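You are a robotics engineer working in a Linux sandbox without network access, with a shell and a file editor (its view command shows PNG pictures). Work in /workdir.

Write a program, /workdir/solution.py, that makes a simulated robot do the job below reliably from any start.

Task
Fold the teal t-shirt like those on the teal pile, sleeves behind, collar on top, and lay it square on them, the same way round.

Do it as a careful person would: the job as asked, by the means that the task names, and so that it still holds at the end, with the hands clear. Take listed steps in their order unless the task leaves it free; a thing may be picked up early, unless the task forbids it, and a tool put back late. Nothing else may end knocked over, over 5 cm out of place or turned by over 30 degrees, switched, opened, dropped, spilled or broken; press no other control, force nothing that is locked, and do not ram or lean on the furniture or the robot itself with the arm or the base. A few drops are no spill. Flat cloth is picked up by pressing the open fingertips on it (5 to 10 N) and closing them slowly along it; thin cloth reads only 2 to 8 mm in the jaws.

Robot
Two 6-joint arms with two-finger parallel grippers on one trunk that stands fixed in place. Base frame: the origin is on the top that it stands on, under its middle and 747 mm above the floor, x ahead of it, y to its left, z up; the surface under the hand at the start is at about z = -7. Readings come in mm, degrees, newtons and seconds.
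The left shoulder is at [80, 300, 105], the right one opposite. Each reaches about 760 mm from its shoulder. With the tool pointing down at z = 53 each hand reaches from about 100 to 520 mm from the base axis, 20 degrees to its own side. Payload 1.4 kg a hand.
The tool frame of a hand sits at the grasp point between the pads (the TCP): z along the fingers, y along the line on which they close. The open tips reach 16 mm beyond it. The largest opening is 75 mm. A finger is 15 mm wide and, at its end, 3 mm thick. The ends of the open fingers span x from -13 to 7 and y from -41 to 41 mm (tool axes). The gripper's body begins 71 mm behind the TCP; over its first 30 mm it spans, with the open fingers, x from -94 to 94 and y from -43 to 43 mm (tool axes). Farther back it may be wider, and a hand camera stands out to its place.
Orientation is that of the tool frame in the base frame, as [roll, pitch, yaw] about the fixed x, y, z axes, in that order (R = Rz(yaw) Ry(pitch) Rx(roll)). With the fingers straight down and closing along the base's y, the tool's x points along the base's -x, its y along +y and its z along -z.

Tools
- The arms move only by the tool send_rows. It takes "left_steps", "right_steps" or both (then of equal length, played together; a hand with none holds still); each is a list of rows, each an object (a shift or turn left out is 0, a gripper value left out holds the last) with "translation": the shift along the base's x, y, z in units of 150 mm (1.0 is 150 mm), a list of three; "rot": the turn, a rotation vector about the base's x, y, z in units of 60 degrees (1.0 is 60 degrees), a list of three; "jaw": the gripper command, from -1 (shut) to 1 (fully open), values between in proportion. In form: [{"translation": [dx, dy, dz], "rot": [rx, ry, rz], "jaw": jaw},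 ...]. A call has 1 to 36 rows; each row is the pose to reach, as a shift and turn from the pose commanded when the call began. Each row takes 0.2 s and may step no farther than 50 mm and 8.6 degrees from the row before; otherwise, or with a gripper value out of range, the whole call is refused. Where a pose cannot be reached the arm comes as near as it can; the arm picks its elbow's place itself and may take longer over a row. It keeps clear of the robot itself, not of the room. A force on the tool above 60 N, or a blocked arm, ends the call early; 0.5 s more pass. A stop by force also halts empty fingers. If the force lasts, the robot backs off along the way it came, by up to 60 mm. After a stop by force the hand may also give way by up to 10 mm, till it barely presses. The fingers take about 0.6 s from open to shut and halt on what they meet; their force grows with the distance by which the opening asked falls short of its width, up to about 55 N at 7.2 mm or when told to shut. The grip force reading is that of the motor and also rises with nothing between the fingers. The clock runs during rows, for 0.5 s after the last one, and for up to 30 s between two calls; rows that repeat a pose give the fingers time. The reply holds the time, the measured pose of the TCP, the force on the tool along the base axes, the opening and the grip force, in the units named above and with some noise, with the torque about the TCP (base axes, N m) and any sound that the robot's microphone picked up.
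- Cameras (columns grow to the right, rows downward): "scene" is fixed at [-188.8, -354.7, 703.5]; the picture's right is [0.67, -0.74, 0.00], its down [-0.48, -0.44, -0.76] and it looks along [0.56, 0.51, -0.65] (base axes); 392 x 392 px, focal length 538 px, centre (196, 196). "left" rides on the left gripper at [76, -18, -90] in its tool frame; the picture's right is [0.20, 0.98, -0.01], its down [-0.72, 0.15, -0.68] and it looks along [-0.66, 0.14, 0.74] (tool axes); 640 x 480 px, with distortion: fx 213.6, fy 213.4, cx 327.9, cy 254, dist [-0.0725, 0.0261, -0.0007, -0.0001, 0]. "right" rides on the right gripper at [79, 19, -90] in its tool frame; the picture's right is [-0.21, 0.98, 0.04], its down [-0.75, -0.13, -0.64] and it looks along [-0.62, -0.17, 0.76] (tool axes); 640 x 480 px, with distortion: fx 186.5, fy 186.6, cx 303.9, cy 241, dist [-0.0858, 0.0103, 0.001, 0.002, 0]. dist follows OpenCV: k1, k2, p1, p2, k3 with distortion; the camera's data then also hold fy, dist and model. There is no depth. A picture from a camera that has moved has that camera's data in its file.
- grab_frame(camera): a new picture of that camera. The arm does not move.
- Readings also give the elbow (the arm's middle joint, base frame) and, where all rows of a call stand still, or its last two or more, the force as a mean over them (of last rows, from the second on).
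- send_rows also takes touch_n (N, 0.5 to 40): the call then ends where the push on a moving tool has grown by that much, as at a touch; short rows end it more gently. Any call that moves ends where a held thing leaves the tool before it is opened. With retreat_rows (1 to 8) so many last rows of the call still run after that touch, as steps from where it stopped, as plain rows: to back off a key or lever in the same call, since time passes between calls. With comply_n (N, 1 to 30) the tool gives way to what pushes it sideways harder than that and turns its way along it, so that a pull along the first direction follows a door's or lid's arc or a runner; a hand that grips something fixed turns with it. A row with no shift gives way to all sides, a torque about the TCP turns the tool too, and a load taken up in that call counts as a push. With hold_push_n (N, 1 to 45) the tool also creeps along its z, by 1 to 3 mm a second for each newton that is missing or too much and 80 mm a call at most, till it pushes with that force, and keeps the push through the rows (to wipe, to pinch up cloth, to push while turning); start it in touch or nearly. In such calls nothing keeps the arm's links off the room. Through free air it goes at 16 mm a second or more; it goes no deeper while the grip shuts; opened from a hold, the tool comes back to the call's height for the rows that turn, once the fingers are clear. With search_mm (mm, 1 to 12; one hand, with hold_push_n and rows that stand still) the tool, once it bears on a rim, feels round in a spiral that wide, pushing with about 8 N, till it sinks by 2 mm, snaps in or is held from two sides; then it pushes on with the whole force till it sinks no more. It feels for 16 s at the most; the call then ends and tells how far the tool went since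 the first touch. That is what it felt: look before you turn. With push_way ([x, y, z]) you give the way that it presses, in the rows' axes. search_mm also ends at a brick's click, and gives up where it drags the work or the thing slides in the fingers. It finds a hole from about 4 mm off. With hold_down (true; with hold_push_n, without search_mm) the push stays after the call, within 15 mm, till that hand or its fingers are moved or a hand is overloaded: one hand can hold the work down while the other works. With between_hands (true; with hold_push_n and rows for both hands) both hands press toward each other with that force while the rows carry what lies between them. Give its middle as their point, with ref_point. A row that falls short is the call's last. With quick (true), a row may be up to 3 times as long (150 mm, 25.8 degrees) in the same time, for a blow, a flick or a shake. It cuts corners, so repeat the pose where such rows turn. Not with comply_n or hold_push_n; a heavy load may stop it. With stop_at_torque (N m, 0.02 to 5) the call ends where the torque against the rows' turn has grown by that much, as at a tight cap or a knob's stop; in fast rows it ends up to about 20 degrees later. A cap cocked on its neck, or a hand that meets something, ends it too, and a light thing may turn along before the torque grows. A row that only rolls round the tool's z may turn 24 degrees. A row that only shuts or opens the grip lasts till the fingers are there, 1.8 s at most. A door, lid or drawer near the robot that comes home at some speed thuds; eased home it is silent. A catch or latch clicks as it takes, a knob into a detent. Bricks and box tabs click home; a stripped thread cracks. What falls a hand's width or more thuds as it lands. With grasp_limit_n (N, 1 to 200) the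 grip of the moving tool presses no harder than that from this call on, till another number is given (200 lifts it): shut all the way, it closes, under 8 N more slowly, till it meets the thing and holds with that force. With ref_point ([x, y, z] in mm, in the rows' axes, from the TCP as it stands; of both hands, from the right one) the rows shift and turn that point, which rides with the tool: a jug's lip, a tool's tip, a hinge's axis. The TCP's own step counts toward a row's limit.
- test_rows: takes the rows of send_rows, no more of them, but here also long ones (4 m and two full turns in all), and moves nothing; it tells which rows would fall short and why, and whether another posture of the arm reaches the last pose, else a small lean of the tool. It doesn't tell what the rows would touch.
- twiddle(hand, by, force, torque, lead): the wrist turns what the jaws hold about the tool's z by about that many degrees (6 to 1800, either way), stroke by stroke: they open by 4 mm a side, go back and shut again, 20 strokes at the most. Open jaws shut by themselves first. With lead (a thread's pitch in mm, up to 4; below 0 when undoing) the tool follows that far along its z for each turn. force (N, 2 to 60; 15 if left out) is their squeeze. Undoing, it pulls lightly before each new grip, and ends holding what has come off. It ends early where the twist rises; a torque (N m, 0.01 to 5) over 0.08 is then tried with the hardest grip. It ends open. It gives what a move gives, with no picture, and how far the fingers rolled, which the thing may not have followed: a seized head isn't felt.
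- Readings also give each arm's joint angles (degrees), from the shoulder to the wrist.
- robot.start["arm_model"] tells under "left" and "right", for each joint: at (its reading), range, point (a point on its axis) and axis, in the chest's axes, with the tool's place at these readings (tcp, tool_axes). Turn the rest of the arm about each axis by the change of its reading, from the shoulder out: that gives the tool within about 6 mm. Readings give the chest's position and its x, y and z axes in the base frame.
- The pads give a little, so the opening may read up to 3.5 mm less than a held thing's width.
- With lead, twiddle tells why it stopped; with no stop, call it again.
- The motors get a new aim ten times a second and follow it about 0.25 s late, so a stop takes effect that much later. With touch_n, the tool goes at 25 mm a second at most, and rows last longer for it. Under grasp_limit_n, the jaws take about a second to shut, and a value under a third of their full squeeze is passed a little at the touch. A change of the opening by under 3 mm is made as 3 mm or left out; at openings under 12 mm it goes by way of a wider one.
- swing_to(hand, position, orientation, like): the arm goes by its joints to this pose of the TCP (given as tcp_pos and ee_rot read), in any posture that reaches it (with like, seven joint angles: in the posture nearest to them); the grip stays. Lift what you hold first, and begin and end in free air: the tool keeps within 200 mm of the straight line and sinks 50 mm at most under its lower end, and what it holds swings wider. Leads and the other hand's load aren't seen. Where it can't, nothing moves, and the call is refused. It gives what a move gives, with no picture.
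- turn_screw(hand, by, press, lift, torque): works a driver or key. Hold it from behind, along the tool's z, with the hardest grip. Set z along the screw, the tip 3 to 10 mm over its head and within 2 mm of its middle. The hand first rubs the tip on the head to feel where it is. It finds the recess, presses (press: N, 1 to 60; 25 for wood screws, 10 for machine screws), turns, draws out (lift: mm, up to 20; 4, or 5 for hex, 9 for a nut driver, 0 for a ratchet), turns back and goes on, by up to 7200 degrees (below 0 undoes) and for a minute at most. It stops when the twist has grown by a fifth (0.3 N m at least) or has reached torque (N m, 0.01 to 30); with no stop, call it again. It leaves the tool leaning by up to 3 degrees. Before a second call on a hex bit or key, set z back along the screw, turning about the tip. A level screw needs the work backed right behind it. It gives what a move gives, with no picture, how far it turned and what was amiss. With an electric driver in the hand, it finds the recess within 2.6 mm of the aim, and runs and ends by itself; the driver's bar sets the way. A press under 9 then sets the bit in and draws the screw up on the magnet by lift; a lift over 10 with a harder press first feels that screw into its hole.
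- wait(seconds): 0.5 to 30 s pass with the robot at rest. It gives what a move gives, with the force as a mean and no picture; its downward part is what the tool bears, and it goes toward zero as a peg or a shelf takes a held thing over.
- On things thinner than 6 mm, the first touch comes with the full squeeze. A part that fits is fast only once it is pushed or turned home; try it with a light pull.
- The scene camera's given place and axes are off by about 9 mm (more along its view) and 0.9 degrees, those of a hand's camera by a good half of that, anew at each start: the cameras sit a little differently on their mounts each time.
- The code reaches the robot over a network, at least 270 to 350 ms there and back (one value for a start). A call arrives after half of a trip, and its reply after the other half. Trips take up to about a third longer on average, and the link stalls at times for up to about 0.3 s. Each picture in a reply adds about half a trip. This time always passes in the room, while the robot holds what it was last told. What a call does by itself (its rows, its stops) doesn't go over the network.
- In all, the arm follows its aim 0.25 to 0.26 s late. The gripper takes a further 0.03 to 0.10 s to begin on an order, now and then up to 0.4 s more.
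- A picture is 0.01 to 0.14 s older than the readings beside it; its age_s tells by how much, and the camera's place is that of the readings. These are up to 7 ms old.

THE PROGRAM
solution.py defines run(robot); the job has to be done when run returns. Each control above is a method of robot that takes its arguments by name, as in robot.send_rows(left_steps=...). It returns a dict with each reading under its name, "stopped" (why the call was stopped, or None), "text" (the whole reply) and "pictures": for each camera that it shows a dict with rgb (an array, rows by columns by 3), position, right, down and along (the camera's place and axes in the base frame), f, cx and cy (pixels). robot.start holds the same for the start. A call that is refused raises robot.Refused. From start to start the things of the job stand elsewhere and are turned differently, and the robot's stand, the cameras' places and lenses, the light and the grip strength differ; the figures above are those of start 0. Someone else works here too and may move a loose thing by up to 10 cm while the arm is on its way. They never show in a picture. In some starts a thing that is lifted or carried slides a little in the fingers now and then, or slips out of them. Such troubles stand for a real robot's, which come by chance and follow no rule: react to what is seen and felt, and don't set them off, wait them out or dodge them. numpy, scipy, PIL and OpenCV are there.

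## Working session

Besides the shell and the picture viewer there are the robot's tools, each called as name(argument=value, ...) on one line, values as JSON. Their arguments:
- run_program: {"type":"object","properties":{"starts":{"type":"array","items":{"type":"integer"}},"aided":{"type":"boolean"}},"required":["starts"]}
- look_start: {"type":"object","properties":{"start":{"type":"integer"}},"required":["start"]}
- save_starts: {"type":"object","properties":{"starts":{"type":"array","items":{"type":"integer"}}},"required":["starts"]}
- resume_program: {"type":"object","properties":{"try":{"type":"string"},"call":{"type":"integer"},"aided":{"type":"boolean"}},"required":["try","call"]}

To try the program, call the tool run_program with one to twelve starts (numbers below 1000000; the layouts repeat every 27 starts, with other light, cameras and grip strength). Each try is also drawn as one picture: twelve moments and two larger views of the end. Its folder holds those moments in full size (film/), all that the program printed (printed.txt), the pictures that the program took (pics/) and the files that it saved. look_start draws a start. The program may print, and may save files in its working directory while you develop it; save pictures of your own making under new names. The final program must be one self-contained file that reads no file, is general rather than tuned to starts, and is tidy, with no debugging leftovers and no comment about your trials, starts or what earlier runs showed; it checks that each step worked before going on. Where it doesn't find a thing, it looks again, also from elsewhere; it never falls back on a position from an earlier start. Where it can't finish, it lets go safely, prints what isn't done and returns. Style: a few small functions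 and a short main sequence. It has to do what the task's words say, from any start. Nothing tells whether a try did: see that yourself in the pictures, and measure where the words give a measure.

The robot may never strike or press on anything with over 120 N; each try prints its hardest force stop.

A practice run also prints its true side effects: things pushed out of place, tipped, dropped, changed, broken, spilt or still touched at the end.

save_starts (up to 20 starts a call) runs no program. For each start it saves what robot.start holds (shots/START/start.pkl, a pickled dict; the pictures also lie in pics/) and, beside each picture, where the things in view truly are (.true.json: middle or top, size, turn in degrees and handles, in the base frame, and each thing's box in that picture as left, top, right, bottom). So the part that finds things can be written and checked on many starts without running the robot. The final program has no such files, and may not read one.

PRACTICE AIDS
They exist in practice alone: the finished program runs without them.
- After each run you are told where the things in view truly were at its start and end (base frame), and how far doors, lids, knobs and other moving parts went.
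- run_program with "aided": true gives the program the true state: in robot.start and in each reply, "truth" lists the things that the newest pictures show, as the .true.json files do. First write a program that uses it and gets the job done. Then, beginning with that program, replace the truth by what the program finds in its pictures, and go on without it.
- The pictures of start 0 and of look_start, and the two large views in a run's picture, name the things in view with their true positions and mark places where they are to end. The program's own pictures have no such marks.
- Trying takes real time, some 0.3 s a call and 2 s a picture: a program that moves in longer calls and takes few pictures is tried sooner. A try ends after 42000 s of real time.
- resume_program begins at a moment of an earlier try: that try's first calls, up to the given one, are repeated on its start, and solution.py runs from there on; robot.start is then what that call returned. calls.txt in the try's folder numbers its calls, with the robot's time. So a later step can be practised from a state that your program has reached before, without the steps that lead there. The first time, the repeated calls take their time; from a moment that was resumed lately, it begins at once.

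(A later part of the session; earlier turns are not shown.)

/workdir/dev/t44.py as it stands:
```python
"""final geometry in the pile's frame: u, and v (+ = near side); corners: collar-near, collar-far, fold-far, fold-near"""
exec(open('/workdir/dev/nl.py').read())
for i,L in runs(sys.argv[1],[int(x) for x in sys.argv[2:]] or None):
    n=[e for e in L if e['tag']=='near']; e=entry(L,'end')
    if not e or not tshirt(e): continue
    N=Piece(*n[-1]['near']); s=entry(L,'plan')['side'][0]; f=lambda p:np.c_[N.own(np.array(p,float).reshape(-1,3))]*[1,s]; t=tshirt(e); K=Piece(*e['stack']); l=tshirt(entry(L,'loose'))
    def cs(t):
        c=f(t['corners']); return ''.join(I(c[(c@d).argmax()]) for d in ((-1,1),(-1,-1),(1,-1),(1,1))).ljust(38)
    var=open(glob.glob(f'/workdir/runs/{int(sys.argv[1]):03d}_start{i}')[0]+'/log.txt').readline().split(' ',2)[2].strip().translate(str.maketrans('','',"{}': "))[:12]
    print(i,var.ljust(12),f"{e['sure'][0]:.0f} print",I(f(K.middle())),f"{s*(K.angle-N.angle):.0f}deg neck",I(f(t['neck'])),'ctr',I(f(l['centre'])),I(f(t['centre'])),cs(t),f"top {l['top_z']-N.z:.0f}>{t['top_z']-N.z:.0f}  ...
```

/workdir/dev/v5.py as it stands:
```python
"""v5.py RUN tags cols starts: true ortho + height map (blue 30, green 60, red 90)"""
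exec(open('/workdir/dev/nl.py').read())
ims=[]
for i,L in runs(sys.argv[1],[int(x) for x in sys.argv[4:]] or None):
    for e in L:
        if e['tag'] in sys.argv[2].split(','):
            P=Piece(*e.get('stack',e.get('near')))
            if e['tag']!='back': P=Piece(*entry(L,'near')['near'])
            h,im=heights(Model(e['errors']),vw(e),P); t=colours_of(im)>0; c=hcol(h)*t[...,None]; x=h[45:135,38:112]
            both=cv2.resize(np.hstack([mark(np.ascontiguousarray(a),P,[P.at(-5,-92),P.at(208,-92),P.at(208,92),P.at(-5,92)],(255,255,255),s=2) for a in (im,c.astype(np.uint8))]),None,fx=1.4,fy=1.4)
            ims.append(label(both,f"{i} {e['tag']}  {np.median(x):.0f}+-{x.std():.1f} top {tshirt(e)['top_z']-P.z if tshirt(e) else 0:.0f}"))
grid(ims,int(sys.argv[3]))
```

run_program(starts=[1890,1892,1893,1894,1896,1897,1899,1901,1904,1905,1910,1912], aided=true)

```text
start 1890: the program ran to its end; ended at 328 s after 134 calls; force stops 0; side effects: none; picture: runs/028_start1890/film.png
truly, at the start (base frame, mm): teal t-shirt middle [320.0, -64.0, -5.0], its own corners (two of the hem, then the upper outer ends) [[555.0, -226.0, -6.0], [548.0, 107.0, -5.0], [201.0, 186.0, -5.0], [210.0, -318.0, -5.0]], the middle of its top edge [117.0, -68.0, -6.0], 100% lying open; folded teal t-shirt middle [379.0, 332.0, 22.0]; folded teal t-shirt middle [385.0, 326.0, 2.0]
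truly, at the end (base frame, mm): teal t-shirt middle [402.0, 321.0, 31.0], its own corners (two of the hem, then the upper outer ends) [[309.0, 301.0, 26.0], [294.0, 327.0, 28.0], [386.0, 260.0, 31.0], [381.0, 330.0, 22.0]], the middle of its top edge [287.0, 323.0, 32.0], 28% lying open; folded teal t-shirt middle [391.0, 329.0, 14.0]; folded teal t-shirt middle [398.0, 326.0, -1.0]

start 1892: the program ran to its end; ended at 350 s after 148 calls; force stops 0; side effects: none; picture: runs/028_start1892/film.png
truly, at the start (base frame, mm): teal t-shirt middle [339.0, -9.0, -6.0], its own corners (two of the hem, then the upper outer ends) [[562.0, -186.0, -6.0], [579.0, 146.0, -6.0], [237.0, 249.0, -5.0], [212.0, -255.0, -5.0]], the middle of its top edge [137.0, 1.0, -6.0], 100% lying open; folded teal t-shirt middle [423.0, 336.0, 22.0]; folded teal t-shirt middle [429.0, 329.0, 2.0]
truly, at the end (base frame, mm): teal t-shirt middle [458.0, 337.0, 32.0], its own corners (two of the hem, then the upper outer ends) [[386.0, 350.0, 22.0], [365.0, 366.0, 23.0], [432.0, 284.0, 38.0], [430.0, 360.0, 26.0]], the middle of its top edge [344.0, 342.0, 31.0], 28% lying open; folded teal t-shirt middle [440.0, 347.0, 13.0]; folded teal t-shirt middle [448.0, 342.0, -1.0]

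start 1893: the program ran to its end; ended at 341 s after 135 calls; force stops 0; side effects: none; picture: runs/028_start1893/film.png
truly, at the start (base frame, mm): teal t-shirt middle [359.0, 56.0, 1.0], its own corners (two of the hem, then the upper outer ends) [[618.0, -64.0, 1.0], [556.0, 263.0, 1.0], [200.0, 283.0, 2.0], [294.0, -213.0, 2.0]], the middle of its top edge [160.0, 18.0, 1.0], 100% lying open; folded teal t-shirt middle [419.0, 488.0, 29.0]; folded teal t-shirt middle [427.0, 486.0, 9.0]
truly, at the end (base frame, mm): teal t-shirt middle [455.0, 497.0, 40.0], its own corners (two of the hem, then the upper outer ends) [[401.0, 470.0, 29.0], [359.0, 452.0, 33.0], [461.0, 445.0, 42.0], [412.0, 486.0, 28.0]], the middle of its top edge [350.0, 441.0, 37.0], 27% lying open; folded teal t-shirt middle [438.0, 498.0, 20.0]; folded teal t-shirt middle [447.0, 499.0, 6.0]

start 1894: the program ran to its end; ended at 303 s after 124 calls; force stops 0; side effects: none; picture: runs/028_start1894/film.png
truly, at the start (base frame, mm): teal t-shirt middle [314.0, -7.0, -2.0], its own corners (two of the hem, then the upper outer ends) [[561.0, -150.0, -3.0], [528.0, 181.0, -2.0], [176.0, 232.0, -2.0], [225.0, -270.0, -2.0]], the middle of its top edge [112.0, -27.0, -3.0], 100% lying open; folded teal t-shirt middle [319.0, 423.0, 25.0]; folded teal t-shirt middle [325.0, 417.0, 5.0]
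truly, at the end (base frame, mm): teal t-shirt middle [311.0, 399.0, 34.0], its own corners (two of the hem, then the upper outer ends) [[224.0, 391.0, 27.0], [197.0, 418.0, 32.0], [288.0, 344.0, 36.0], [287.0, 430.0, 25.0]], the middle of its top edge [198.0, 400.0, 35.0], 29% lying open; folded teal t-shirt middle [298.0, 413.0, 17.0]; folded teal t-shirt middle [305.0, 409.0, 3.0]

start 1896: the program ran to its end; ended at 288 s after 126 calls; force stops 0; side effects: none; picture: runs/028_start1896/film.png
truly, at the start (base frame, mm): teal t-shirt middle [316.0, 39.0, -6.0], its own corners (two of the hem, then the upper outer ends) [[586.0, -54.0, -6.0], [490.0, 265.0, -6.0], [134.0, 248.0, -5.0], [279.0, -235.0, -5.0]], the middle of its top edge [122.0, -19.0, -6.0], 100% lying open; folded teal t-shirt middle [367.0, 472.0, 22.0]; folded teal t-shirt middle [374.0, 467.0, 2.0]
truly, at the end (base frame, mm): teal t-shirt middle [369.0, 445.0, 32.0], its own corners (two of the hem, then the upper outer ends) [[282.0, 436.0, 27.0], [250.0, 448.0, 24.0], [360.0, 391.0, 39.0], [331.0, 453.0, 23.0]], the middle of its top edge [260.0, 429.0, 33.0], 28% lying open; folded teal t-shirt middle [361.0, 453.0, 14.0]; folded teal t-shirt middle [370.0, 450.0, -1.0]

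start 1897: the program ran to its end; ended at 299 s after 124 calls; force stops 0; side effects: none; picture: runs/028_start1897/film.png
truly, at the start (base frame, mm): teal t-shirt middle [301.0, -50.0, 2.0], its own corners (two of the hem, then the upper outer ends) [[524.0, -228.0, 1.0], [541.0, 105.0, 2.0], [199.0, 208.0, 2.0], [174.0, -296.0, 2.0]], the middle of its top edge [99.0, -39.0, 1.0], 100% lying open; folded teal t-shirt middle [398.0, 363.0, 29.0]; folded teal t-shirt middle [405.0, 359.0, 9.0]
truly, at the end (base frame, mm): teal t-shirt middle [432.0, 344.0, 37.0], its own corners (two of the hem, then the upper outer ends) [[360.0, 318.0, 30.0], [319.0, 346.0, 35.0], [405.0, 281.0, 38.0], [428.0, 365.0, 29.0]], the middle of its top edge [315.0, 334.0, 38.0], 29% lying open; folded teal t-shirt middle [408.0, 349.0, 21.0]; folded teal t-shirt middle [417.0, 346.0, 6.0]

start 1899: the program ran to its end; ended at 296 s after 124 calls; force stops 0; side effects: none; picture: runs/028_start1899/film.png
truly, at the start (base frame, mm): teal t-shirt middle [392.0, -12.0, -2.0], its own corners (two of the hem, then the upper outer ends) [[638.0, -156.0, -2.0], [607.0, 175.0, -2.0], [254.0, 229.0, -1.0], [301.0, -273.0, -1.0]], the middle of its top edge [190.0, -30.0, -2.0], 100% lying open; folded teal t-shirt middle [357.0, 432.0, 26.0]; folded teal t-shirt middle [366.0, 433.0, 6.0]
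truly, at the end (base frame, mm): teal t-shirt middle [384.0, 423.0, 37.0], its own corners (two of the hem, then the upper outer ends) [[312.0, 373.0, 28.0], [287.0, 376.0, 29.0], [401.0, 369.0, 40.0], [361.0, 401.0, 25.0]], the middle of its top edge [301.0, 356.0, 38.0], 26% lying open; folded teal t-shirt middle [368.0, 425.0, 17.0]; folded teal t-shirt middle [377.0, 426.0, 3.0]

start 1901: the program ran to its end; ended at 305 s after 125 calls; force stops 0; side effects: none; picture: runs/028_start1901/film.png
truly, at the start (base frame, mm): teal t-shirt middle [323.0, -125.0, 1.0], its own corners (two of the hem, then the upper outer ends) [[561.0, -282.0, 0.0], [548.0, 51.0, 1.0], [200.0, 123.0, 1.0], [218.0, -381.0, 1.0]], the middle of its top edge [121.0, -132.0, 0.0], 100% lying open; folded teal t-shirt middle [418.0, 244.0, 28.0]; folded teal t-shirt middle [425.0, 239.0, 8.0]
truly, at the end (base frame, mm): teal t-shirt middle [435.0, 232.0, 37.0], its own corners (two of the hem, then the upper outer ends) [[361.0, 189.0, 31.0], [340.0, 199.0, 32.0], [444.0, 175.0, 41.0], [405.0, 225.0, 28.0]], the middle of its top edge [329.0, 200.0, 43.0], 29% lying open; folded teal t-shirt middle [426.0, 237.0, 20.0]; folded teal t-shirt middle [435.0, 236.0, 5.0]

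start 1904: the program ran to its end; ended at 328 s after 136 calls; force stops 0; side effects: none; picture: runs/028_start1904/film.png
truly, at the start (base frame, mm): teal t-shirt middle [357.0, 45.0, -5.0], its own corners (two of the hem, then the upper outer ends) [[615.0, -77.0, -6.0], [555.0, 251.0, -5.0], [199.0, 272.0, -5.0], [291.0, -224.0, -5.0]], the middle of its top edge [158.0, 8.0, -6.0], 100% lying open; folded teal t-shirt middle [386.0, 462.0, 23.0]; folded teal t-shirt middle [394.0, 459.0, 3.0]
truly, at the end (base frame, mm): teal t-shirt middle [402.0, 468.0, 34.0], its own corners (two of the hem, then the upper outer ends) [[307.0, 418.0, 23.0], [324.0, 509.0, 37.0], [417.0, 421.0, 42.0], [374.0, 458.0, 22.0]], the middle of its top edge [305.0, 432.0, 32.0], 27% lying open; folded teal t-shirt middle [403.0, 474.0, 14.0]; folded teal t-shirt middle [411.0, 473.0, 0.0]

start 1905: the program ran to its end; ended at 322 s after 136 calls; force stops 0; side effects: none; picture: runs/028_start1905/film.png
truly, at the start (base frame, mm): teal t-shirt middle [299.0, -16.0, -5.0], its own corners (two of the hem, then the upper outer ends) [[546.0, -158.0, -5.0], [512.0, 173.0, -5.0], [159.0, 223.0, -4.0], [211.0, -279.0, -4.0]], the middle of its top edge [97.0, -37.0, -5.0], 100% lying open; folded teal t-shirt middle [392.0, 394.0, 23.0]; folded teal t-shirt middle [400.0, 391.0, 3.0]
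truly, at the end (base frame, mm): teal t-shirt middle [419.0, 386.0, 32.0], its own corners (two of the hem, then the upper outer ends) [[349.0, 384.0, 23.0], [295.0, 385.0, 27.0], [412.0, 327.0, 31.0], [423.0, 396.0, 22.0]], the middle of its top edge [309.0, 364.0, 38.0], 28% lying open; folded teal t-shirt middle [399.0, 392.0, 14.0]; folded teal t-shirt middle [407.0, 390.0, 0.0]

start 1910: the program ran to its end; ended at 329 s after 135 calls; force stops 0; side effects: none; picture: runs/028_start1910/film.png
truly, at the start (base frame, mm): teal t-shirt middle [291.0, 18.0, -1.0], its own corners (two of the hem, then the upper outer ends) [[516.0, -157.0, -1.0], [529.0, 175.0, -1.0], [187.0, 275.0, 0.0], [166.0, -229.0, 0.0]], the middle of its top edge [88.0, 27.0, -1.0], 100% lying open; folded teal t-shirt middle [338.0, 435.0, 27.0]; folded teal t-shirt middle [344.0, 430.0, 7.0]
truly, at the end (base frame, mm): teal t-shirt middle [339.0, 435.0, 37.0], its own corners (two of the hem, then the upper outer ends) [[263.0, 428.0, 29.0], [216.0, 431.0, 33.0], [330.0, 371.0, 41.0], [307.0, 446.0, 32.0]], the middle of its top edge [232.0, 412.0, 39.0], 27% lying open; folded teal t-shirt middle [329.0, 438.0, 19.0]; folded teal t-shirt middle [338.0, 436.0, 4.0]

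start 1912: the program ran to its end; ended at 328 s after 136 calls; force stops 0; side effects: none; picture: runs/028_start1912/film.png
truly, at the start (base frame, mm): teal t-shirt middle [317.0, 49.0, -5.0], its own corners (two of the hem, then the upper outer ends) [[575.0, -73.0, -5.0], [515.0, 254.0, -5.0], [159.0, 277.0, -4.0], [249.0, -219.0, -4.0]], the middle of its top edge [117.0, 13.0, -5.0], 100% lying open; folded teal t-shirt middle [326.0, 431.0, 23.0]; folded teal t-shirt middle [332.0, 425.0, 3.0]
truly, at the end (base frame, mm): teal t-shirt middle [326.0, 411.0, 29.0], its own corners (two of the hem, then the upper outer ends) [[228.0, 340.0, 12.0], [267.0, 485.0, 38.0], [298.0, 364.0, 29.0], [283.0, 398.0, 23.0]], the middle of its top edge [217.0, 430.0, 34.0], 30% lying open; folded teal t-shirt middle [333.0, 427.0, 0.0]
```

```bash
cd /workdir/dev && export OMP_NUM_THREADS=1 && python3 t44.py 28; python3 t60.py 28; python3 v5.py 28 end 3; cat mk.sh; ls /workdir; wc -l a1.py a2.py a3.py
```

```text
1890 None         98 print (106,6) 0deg neck (1,14) ctr (116,5) (116,-1) (10,94)(15,-94)(217,-73)(216,89)       top 93>61 z 40 open 0.29 pile (105,7) hems (22,-11)(9,17)(93,-59)(96,12)
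1892 None         97 print (117,3) 5deg neck (9,-3) ctr (122,2) (123,-3) (2,77)(28,-91)(226,-89)(212,92)        top 77>58 z 39 open 0.28 pile (104,4) hems (51,6)(28,23)(99,-59)(93,17)
1893 None         97 print (103,5) -1deg neck (-3,13) ctr (116,4) (115,-1) (9,102)(-0,-66)(214,-81)(196,91)       top 81>65 z 41 open 0.28 pile (102,8) hems (56,9)(11,18)(90,-47)(74,15)
1894 None         98 print (113,-2) 2deg neck (7,2) ctr (119,3) (120,-2) (8,87)(29,-104)(215,-94)(216,89)       top 78>53 z 38 open 0.29 pile (107,11) hems (33,-9)(7,20)(96,-56)(96,29)
1896 None         98 print (111,5) 2deg neck (-1,-5) ctr (108,-4) (108,-10) (-8,80)(-1,-82)(206,-94)(199,84)       top 79>57 z 38 open 0.29 pile (102,-2) hems (21,-4)(-8,17)(90,-62)(71,4)
1897 None         97 print (117,13) 8deg neck (9,2) ctr (124,1) (126,-2) (11,90)(35,-100)(232,-90)(213,100)     top 66>51 z 36 open 0.29 pile (103,6) hems (51,-19)(14,15)(91,-61)(124,20)
1899 None         93 print (112,0) 0deg neck (12,-4) ctr (117,4) (118,-5) (5,77)(19,-88)(225,-68)(217,79)        top 87>69 z 41 open 0.26 pile (107,5) hems (31,1)(16,20)(96,-58)(85,-8)
1901 None         97 print (107,10) 1deg neck (-11,7) ctr (98,-1) (100,-7) (-19,81)(-12,-81)(196,-99)(200,80)     top 81>62 z 39 open 0.29 pile (95,1) hems (15,-14)(-0,1)(85,-62)(71,0)
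1904 None         94 print (105,3) -1deg neck (-4,4) ctr (95,3) (98,-5) (10,90)(-17,-91)(200,-71)(203,80)      top 80>61 z 39 open 0.27 pile (102,1) hems (-14,-14)(47,66)(90,-54)(67,-0)
1905 None         97 print (117,4) 6deg neck (9,-3) ctr (120,0) (121,-5) (13,85)(31,-97)(234,-95)(203,95)       top 68>56 z 38 open 0.29 pile (103,5) hems (54,8)(2,21)(102,-61)(129,4)
1910 None         97 print (112,12) 6deg neck (3,-5) ctr (109,-2) (112,-6) (-19,68)(10,-89)(219,-85)(198,89)      top 74>56 z 37 open 0.27 pile (101,-1) hems (34,2)(-10,18)(88,-68)(81,10)
1912 None         97 print (105,6) 1deg neck (1,3) ctr (109,-12) (111,-17) (1,79)(8,-110)(212,-109)(212,78)       top 73>49 z 32 open 0.31 pile (108,1) hems (9,-86)(53,57)(79,-63)(66,-28)
1890 stack (-16,220,-104,94) (236,198) fill 0.91 -1deg pile (-12,222,-88,96) 0.86 diff (-4,-2,-16,-2) size (2,14)
1892 stack (-10,230,-104,98) (240,202) fill 0.83 2deg pile (-42,224,-98,96) 0.77 diff (32,6,-6,2) size (-26,8)
1893 stack (-18,224,-104,98) (242,202) fill 0.88 0deg pile (-42,226,-92,96) 0.86 diff (24,-2,-12,2) size (-26,14)
1894 stack (-20,226,-110,96) (246,206) fill 0.90 0deg pile (-42,226,-98,100) 0.78 diff (22,0,-12,-4) size (-22,8)
1896 stack (-22,220,-112,96) (242,208) fill 0.89 0deg pile (-42,226,-90,144) 0.67 diff (20,-6,-22,-48) size (-26,-26)
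1897 stack (-12,240,-104,104) (252,208) fill 0.86 2deg pile (-14,222,-100,100) 0.84 diff (2,18,-4,4) size (16,8)
1899 stack (-10,222,-106,94) (232,200) fill 0.88 -1deg pile (-42,224,-94,98) 0.84 diff (32,-2,-12,-4) size (-34,8)
1901 stack (-24,218,-112,98) (242,210) fill 0.87 -1deg pile (-16,224,-98,94) 0.84 diff (-8,-6,-14,4) size (2,18)
1904 stack (-26,218,-108,98) (244,206) fill 0.84 -5deg pile (-42,222,-100,98) 0.84 diff (16,-4,-8,0) size (-20,8)
1905 stack (-18,236,-104,100) (254,204) fill 0.76 2deg pile (-42,224,-96,100) 0.77 diff (24,12,-8,0) size (-12,8)
1910 stack (-24,226,-96,100) (250,196) fill 0.83 2deg pile (-14,226,-90,102) 0.86 diff (-10,0,-6,-2) size (10,4)
1912 stack (-20,220,-120,102) (240,222) fill 0.84 -4deg pile (-42,226,-94,110) 0.80 diff (22,-6,-26,-8) size (-28,18)
#!/bin/bash
cd /workdir/dev; cat a1.py a2.py a3.py dbg.py key.py var.py guard.py > ../solution.py
dev
pics
runs
shots
solution.py
start0
  296 a1.py
  288 a2.py
  290 a3.py
  874 total
```

View /workdir/dev/m.png

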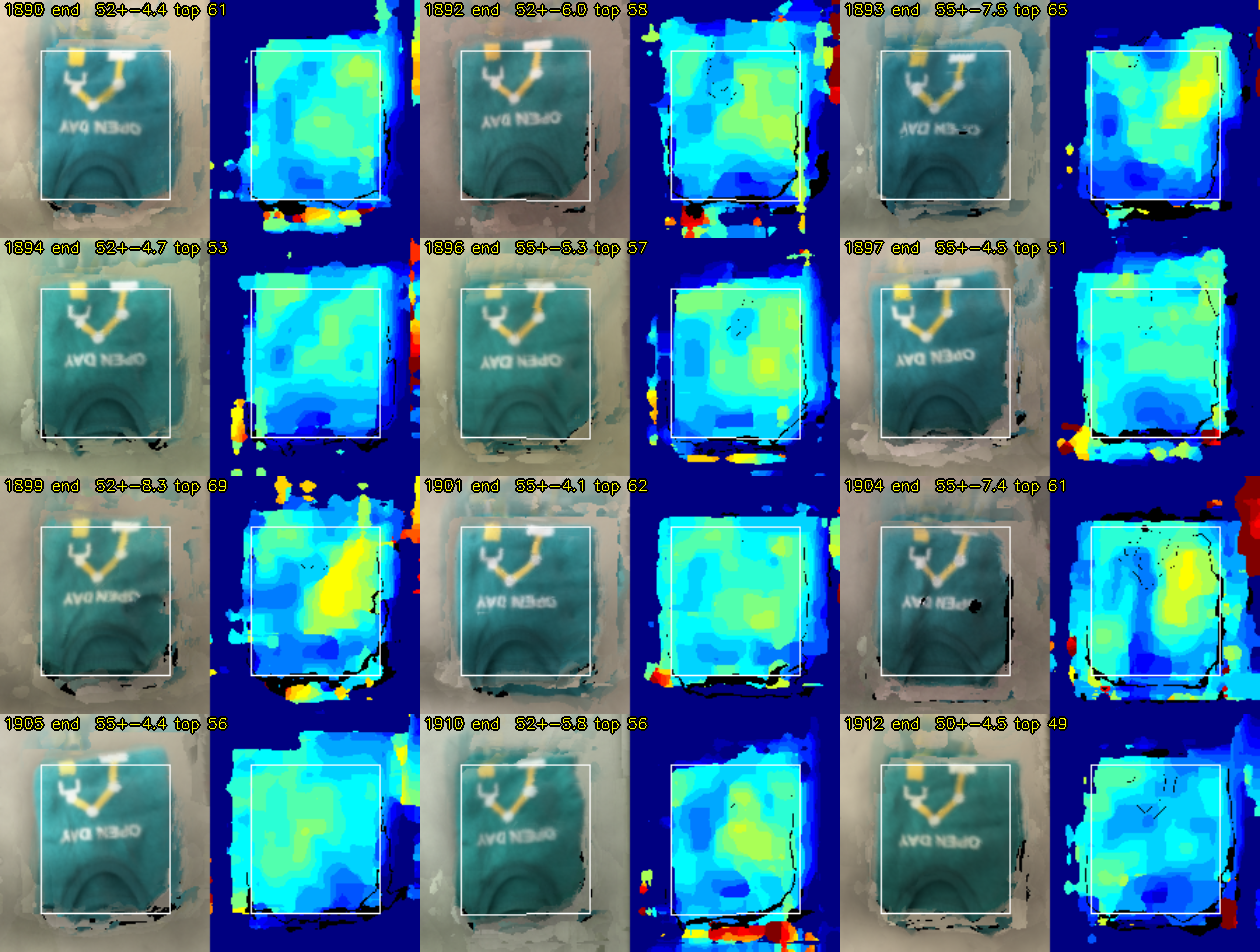

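```bash
cd /workdir/dev && cat a1.py
```

```text
"""Fold the teal t-shirt like those on the pile and lay it square on them (mm, degrees, newtons)."""
import re
from collections import namedtuple
from contextlib import suppress
from itertools import islice, product

import cv2
import numpy as np
from scipy import ndimage
from scipy.optimize import least_squares, minimize
from scipy.spatial.transform import Rotation

# ---------------------------------------------------------------- the arms

HANDS = ('left', 'right')
SIDE = {'left': 1, 'right': -1}
UP = np.array([0.0, 0.0, 1.0])
TIP = 14.0                                                  # from the TCP to where the fingers touch
LOWEST = np.tile([-143, -82, 38, -82, 20, -112], 2)         # joint ranges, less a margin
HIGHEST = np.tile([168, 112, 156, 82, 160, 112], 2)
PLAY = np.tile([0.3, 0.85, 1.0, 1.0, 1.05, 1.15], 2)        # how far friction holds each joint back
GAIN = np.tile([80, 80, 80, 10, 10, 10.0], 2)               # joint stiffness, N m a radian
LINKS = [(2, [20, 0, 105]), (1, [0, 0, 264]), (1, [-60, 0, 245]),       # each joint's axis and the link after it
         (1, [0, 0, 73.9]), (0, [0, 0, 0]), (2, [44, 0, 166.3])]
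HULL = [(1, [0, 0, 20], [10, 0, 232], 46), (2, [-46, -30, 23], [-46, 30, 23], 57),      # link, from, to, radius
        (2, [-55, 0, 24], [-64, 0, 253], 42), (3, [19, 0, -7], [-58, 0, 69], 42),
        (5, [0, 0, 0], [-20, 0, 100], 37), (5, [34, 0, 52], [130, 17, 66], 18), (5, [29, 0, 98], [30, 0, 160], 35)]
RADII = np.repeat([radius for *_, radius in HULL], 5)
STAND = np.vstack([np.linspace(a, b, 8) for a, b in [                   # balls round the mast and the arms' feet
    ([-25, 0, 0, 78], [-20, 0, 130, 32]), ([-20, 0, 130, 28], [-100, 0, 480, 40]),
    ([65, 210, 20, 35], [65, 390, 20, 35]), ([65, -210, 20, 35], [65, -390, 20, 35]),
    ([60, 300, 0, 50], [75, 290, 110, 55]), ([60, -300, 0, 50], [75, -290, 110, 55])]])
HOME = np.array([-25, 10, 97, 80, 33, 58.0])                # out of the way, camera looking down
# A place for a point so far ahead on the tool's axis, the line along which the jaws close, the tool's tilt about
# that line, and the length of cloth that stands out of the jaws and is to stay in place however the hand leans.
Goal = namedtuple('Goal', 'place line tilt trail ahead', defaults=[0, 0, TIP])


class Trouble(Exception):
    """A step did not work."""


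def unit(v):
    return v / np.linalg.norm(v, axis=-1, keepdims=True)


def heading(degrees, rise=0):
    a, b = np.radians([degrees, rise])
    return np.array([np.cos(a) * np.cos(b), np.sin(a) * np.cos(b), np.sin(b)])


def bearing(way):
    return np.degrees(np.arctan2(way[1], way[0]))


def wrapped(degrees):
    return (degrees + 180) % 360 - 180


def turned(vectors):
    return Rotation.from_rotvec(vectors, degrees=True).as_matrix()


def foot(hand):
    return np.array([60.0, 300.0 * SIDE[hand], 0.0])


def joints(hands):
    return np.repeat([hand in hands for hand in HANDS], 6)


def lifted(goals, mm):
    return {hand: goal._replace(place=goal.place + mm * UP) for hand, goal in goals.items()}


def blend(a, b, part):
    a = a._replace(line=a.line * np.sign(a.line @ b.line), tilt=b.tilt)
    place, line, tilt, trail, _ = (start + part * (end - start) for start, end in zip(a, b))
    return Goal(place, unit(line), tilt, trail)


def apart(a, b):
    return np.sqrt(abs((a * a).sum(-1)[..., None] + (b * b).sum(-1)[..., None, :] - 2 * a @ np.swapaxes(b, -1, -2)))


def crowding(balls):
    """By how much each ball is too near the other arm, the robot's stand, its own upper arm or the table."""
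    room = [(apart(balls['left'], balls['right']) - RADII).min(-1) - RADII]
    for b in balls.values():
        room += [(apart(b[:, 5:], STAND[:, :3]) - STAND[:, 3]).min(-1) - RADII[5:],
                 apart(b[:, 25:], b[:, :5]).min(-1) - RADII[0] - RADII[25:], b[:, :30, 2] - RADII[:30] + 25]
    return np.maximum(35 - np.hstack(room), 0)


def shortfall(tcp, axes, place, line, tilt, trail, ahead):
    """How far rows of tool poses are from a goal; how the jaws slant counts most near the table."""
    across, (x, y, z) = unit(np.cross(line, UP)), axes.transpose(2, 0, 1)
    askew = np.c_[np.arctan2(y @ across, -x @ across), z @ across - tilt]
    return [tcp + ahead * z + trail * np.cross(y - line, across) - place,
            4 * (z - np.cross(line, across) - tilt * across),
            (9 if ahead == TIP else 3) * np.arctan(3 * askew),
            np.interp(place[2] + ahead, (85, 165), (40, 2)) * (y - line)[:, 2:]]


class Model:
    """The arms' geometry. Each has errors: of its six joints, its foot's place, its camera's place and turn."""

    def __init__(self, errors=np.zeros((2, 15)), pile=np.zeros((1, 3))):
        self.errors, self.pile = dict(zip(HANDS, errors)), pile

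    def minding(self, pile):
        return Model(self.errors.values(), np.array([pile.at(*spot) for spot in product((30, 105, 180), (-60, 0, 60))]))

    def chain(self, hand, Q):
        """A hand's TCP and tool axes, and the balls that wrap its arm, at a posture or at rows of postures."""
        s, error = -SIDE[hand], self.errors[hand]
        angles = (Q[..., joints([hand])] + error[:6] - [0, 0, 0, 0, 90, 0]) * [s, 1, 1, 1, s, s]
        place, axes, links = foot(hand) + error[6:9], np.eye(3), []
        for (axis, link), angle in zip(LINKS, np.moveaxis(angles, -1, 0)):
            axes = axes @ turned(np.multiply.outer(angle, np.eye(3)[axis]))
            links.append((place[..., None, :], np.swapaxes(axes * [1, s, 1], -1, -2)))
            place = place + axes @ link
        balls = [links[k][0] + np.linspace(a, b, 5) @ links[k][1] for k, a, b, _ in HULL]
        return place, axes, np.concatenate(balls, -2)

    def tip(self, hand, Q):
        tcp, axes, _ = self.chain(hand, Q)
        return tcp + TIP * axes[..., 2]

    def goal(self, hand, Q):
        return Goal(self.tip(hand, Q), self.chain(hand, Q)[1][:, 1])

    def misfit(self, Q, goals, before):
        """Residuals of rows of both arms' joint angles: goals missed, ranges passed and things come too near."""
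        parts, balls = [0.01 * (Q - before), 2 * (Q - np.clip(Q, LOWEST, HIGHEST))], {}
        ends = [goal.place for goal in goals.values()]
        cloth = np.vstack([np.linspace(ends[0], ends[-1], 6) - drop * UP for drop in (0, 50, 100, 150)])
        for hand in HANDS:
            tcp, axes, balls[hand] = self.chain(hand, Q)
            if hand in goals:
                parts += shortfall(tcp, axes, *goals[hand])
                parts += [0.3 * np.maximum(RADII[10:30] + room - apart(balls[hand][:, 10:30], points).min(-1), 0)
                          for points, room in ((cloth, 55), (self.pile, 60))]
        return np.hstack(parts + [np.interp(crowding(balls), (0, 17, 200), (0, 5, 200))])

    def posture(self, goals, before, rounds=12):
        """Joint angles of both arms, near those before and with no wrist flipped, that meet the goals; their cost."""
        goals = {hand: goal if self.chain(hand, before)[1][:, 0] @ np.cross(UP, goal.line) > 0 else
                 goal._replace(line=-goal.line, tilt=-goal.tilt) for hand, goal in goals.items()}
        Q, free = before, np.eye(12)[joints(goals)]
        for _ in range(rounds):
            r = self.misfit(np.vstack([Q, Q + 0.05 * free]), goals, before)
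            J = (r[1:] - r[0]) / 0.05
            steps = [np.linalg.solve(J @ J.T + damp * np.eye(len(J)), -J @ r[0]) for damp in (0.003, 0.03, 0.3, 3, 30)]
            steps = np.vstack(steps + [0.3 * steps[0], 0.3 * steps[2], 0 * steps[0]])
            trials = Q + steps / np.maximum(abs(steps).max(1, keepdims=True) / 25, 1) @ free
            costs = (self.misfit(trials, goals, before) ** 2).sum(1)
            Q = trials[costs.argmin()]
            if costs[-1] - costs.min() < 0.02:
                break
        return Q, costs.min()

    def best_posture(self, stations):
        """The posture at the first of the stations from which the arms get through all of them best, and the cost."""
        options = []
        for rolls in product(*[rolls_for(hand, goal) for hand, goal in stations[0].items()]):
            way = [self.posture(stations[0], first_guess(stations[0], rolls), 60)]
            for goals in stations[1:]:
                way.append(self.posture(goals, way[-1][0], 30))
            options.append((way[0][0], sum(cost for _, cost in way)))
        return min(options, key=lambda option: option[1])


def rolls_for(hand, goal):
    """The wrist rolls that about give the goal's line."""
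    roll = SIDE[hand] * (bearing(goal.line) - bearing(goal.place - foot(hand)) - 90) % 180
    return [0.8 * option for option in (roll, roll - 180) if abs(option) < 150]


def first_guess(goals, rolls):
    guess = {hand: HOME for hand in HANDS}
    for (hand, goal), roll in zip(goals.items(), rolls):
        way = goal.place - foot(hand)
        far = np.hypot(*way[:2]) / 500
        guess[hand] = [-SIDE[hand] * bearing(way), 70 * far - 30, 150 - 80 * far, 55, 90, roll]
    return np.hstack([guess[hand] for hand in HANDS])


def strides(a, b, mm, degrees):
    """Into how many rows the way between two postures has to be cut."""
    need = 1
    for hand in HANDS:
        tcp, axes, _ = Model().chain(hand, np.linspace(a, b, 7))
        turns = Rotation.from_matrix(axes[1:] @ axes[:-1].transpose(0, 2, 1)).magnitude()
        need = max(need, 6 * np.linalg.norm(np.diff(tcp, axis=0), axis=1).max() / mm,
                   6 * np.degrees(turns.max()) / degrees)
    return int(np.ceil(need))


def as_steps(start, rows):
    """The arguments of send_rows for rows of twelve joint angles and two openings, short of half a turn."""
    steps, count = {}, len(rows)
    for hand, openings in zip(HANDS, rows[:, 12:].T):
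        tcp, axes, _ = Model().chain(hand, np.vstack([start, rows[:, :12]]))
        turns = Rotation.from_matrix(axes[1:] @ axes[0].T).as_rotvec(degrees=True)
        count = min(count, np.cumprod(np.linalg.norm(turns, axis=1) < 165).sum())
        steps[hand] = [{'translation': shift.tolist(), 'rot': turn.tolist(), 'jaw': min(jaw / 37.5 - 1, 1)}
                       for shift, turn, jaw in zip((tcp[1:] - tcp[0]) / 150, turns / 60, openings.tolist())]
    return {hand + '_steps': steps[hand][:count] for hand in HANDS}


class Arms:
    """Queues joint paths for both arms and plays them, making up for friction and sag."""

    def __init__(self, robot):
        self.robot, self.reading, self.model, self.queue = robot, robot.start, Model(), []
        self.jaws = {hand: self.gap(hand) for hand in HANDS}
        self.push = dict.fromkeys(HANDS, 0)
        self.aim, self.sent, self.slack = self.angles(), self.angles(), np.zeros(12)

    def angles(self):
        return np.hstack([np.delete(self.reading[hand + '_joint angles'], 2) for hand in HANDS])

    def gap(self, hand):
        return self.reading[hand + '_finger_gap']

    def lean(self):
        """The joint offsets that make the fingertips press down as hard as asked."""
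        probes = self.aim + np.vstack([np.zeros(12), 0.1 * np.eye(12)])
        work = sum(self.model.tip(hand, probes)[:, 2] * newtons for hand, newtons in self.push.items()) / 1000
        return -np.degrees((work[1:] - work[0]) / np.radians(0.1) / GAIN)

    def step(self, Q, pace=40):
        for aim in np.linspace(self.aim, Q, strides(self.aim, Q, pace, 7) + 1)[1:]:
            self.slack = np.clip(self.slack + np.clip(2 * (aim - self.aim), -1, 1), -PLAY, PLAY)
            self.aim = aim
            order = np.clip(aim + self.slack + self.lean(), LOWEST - 2.5, HIGHEST + 2.5)
            self.queue.append(np.r_[order, [self.jaws[hand] for hand in HANDS]])

    def grip(self, hands, opening):
        self.jaws.update(dict.fromkeys(hands, opening))
        self.step(self.aim)

    def press(self, hands, newtons):
        self.push.update(dict.fromkeys(hands, newtons))
        self.step(self.aim)

    def ease(self):
        self.push = dict.fromkeys(HANDS, 0)

    def travel(self, Q):
        """To a posture through free air: straight, arm after arm or with the arms swung apart, as is safest."""
        def risk(stops):
            way = np.vstack([np.linspace(a, b, 20)[1:] for a, b in zip([self.aim] + stops, stops)])
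            balls = {hand: self.model.chain(hand, way)[2] for hand in HANDS}
            lowest = min(self.model.tip(hand, way)[:, 2].min() for hand in HANDS)
            return crowding(balls).max(0).sum() + 3 * max(95 - lowest, 0) + 3 * len(stops)

        swing = np.tile([25, 0, 0, 0, 0, 0], 2)
        routes = [[Q], [self.aim - swing, Q - swing, Q]]
        routes += [[np.where(joints([hand]), Q, self.aim), Q] for hand in HANDS]
        for stop in min(routes, key=risk):
            self.step(stop)

    def follow(self, stations, pace=25, here=None):
        """The fingertips go straight from station to station, so many mm a row."""
        here = here or {hand: self.model.goal(hand, self.aim) for hand in HANDS}
        for goals in stations:
            count = int(max(np.linalg.norm(goals[hand].place - here[hand].place) for hand in goals) / pace) + 1
            for part in np.arange(1, count + 1) / count:
                between = {hand: blend(here[hand], goal, part) for hand, goal in goals.items()}
                self.step(self.model.posture(between, self.aim)[0], 1.3 * pace)
            here = goals

    def go(self, rest=0):
        """Plays the queue, then so many rows at rest. A row that falls short is passed over."""
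        orders, self.queue = self.queue + self.queue[-1:] * rest, []
        while orders:
            cuts = [np.linspace(np.r_[a[:12], b[12:]], b, strides(a[:12], b[:12], 48, 8.3) + 1)[1:]
                    for a, b in zip([self.sent] + orders, orders)]
            rows = np.vstack(cuts)
            steps = as_steps(self.sent, rows[:36])
            self.reading, done = self.robot.send_rows(**steps), len(steps['left_steps'])
            self.sent = rows[done - 1, :12]
            if self.reading['stopped']:
                self.aim = self.sent = self.angles()
                raise Trouble('a move was stopped: ' + self.reading['stopped'])
            short = re.search(r'out of reach.*?row (\d+)', self.reading['text'])
            if short:
                self.sent, done = self.angles() + self.slack + self.lean(), max(int(short[1]), len(cuts[0]))
            orders = list(rows[done:])

    def settle(self, rest=1):
        """Comes to rest and takes what the arms then lack into account from here on."""
        self.go(rest)
        self.sent = self.angles() + self.slack
```

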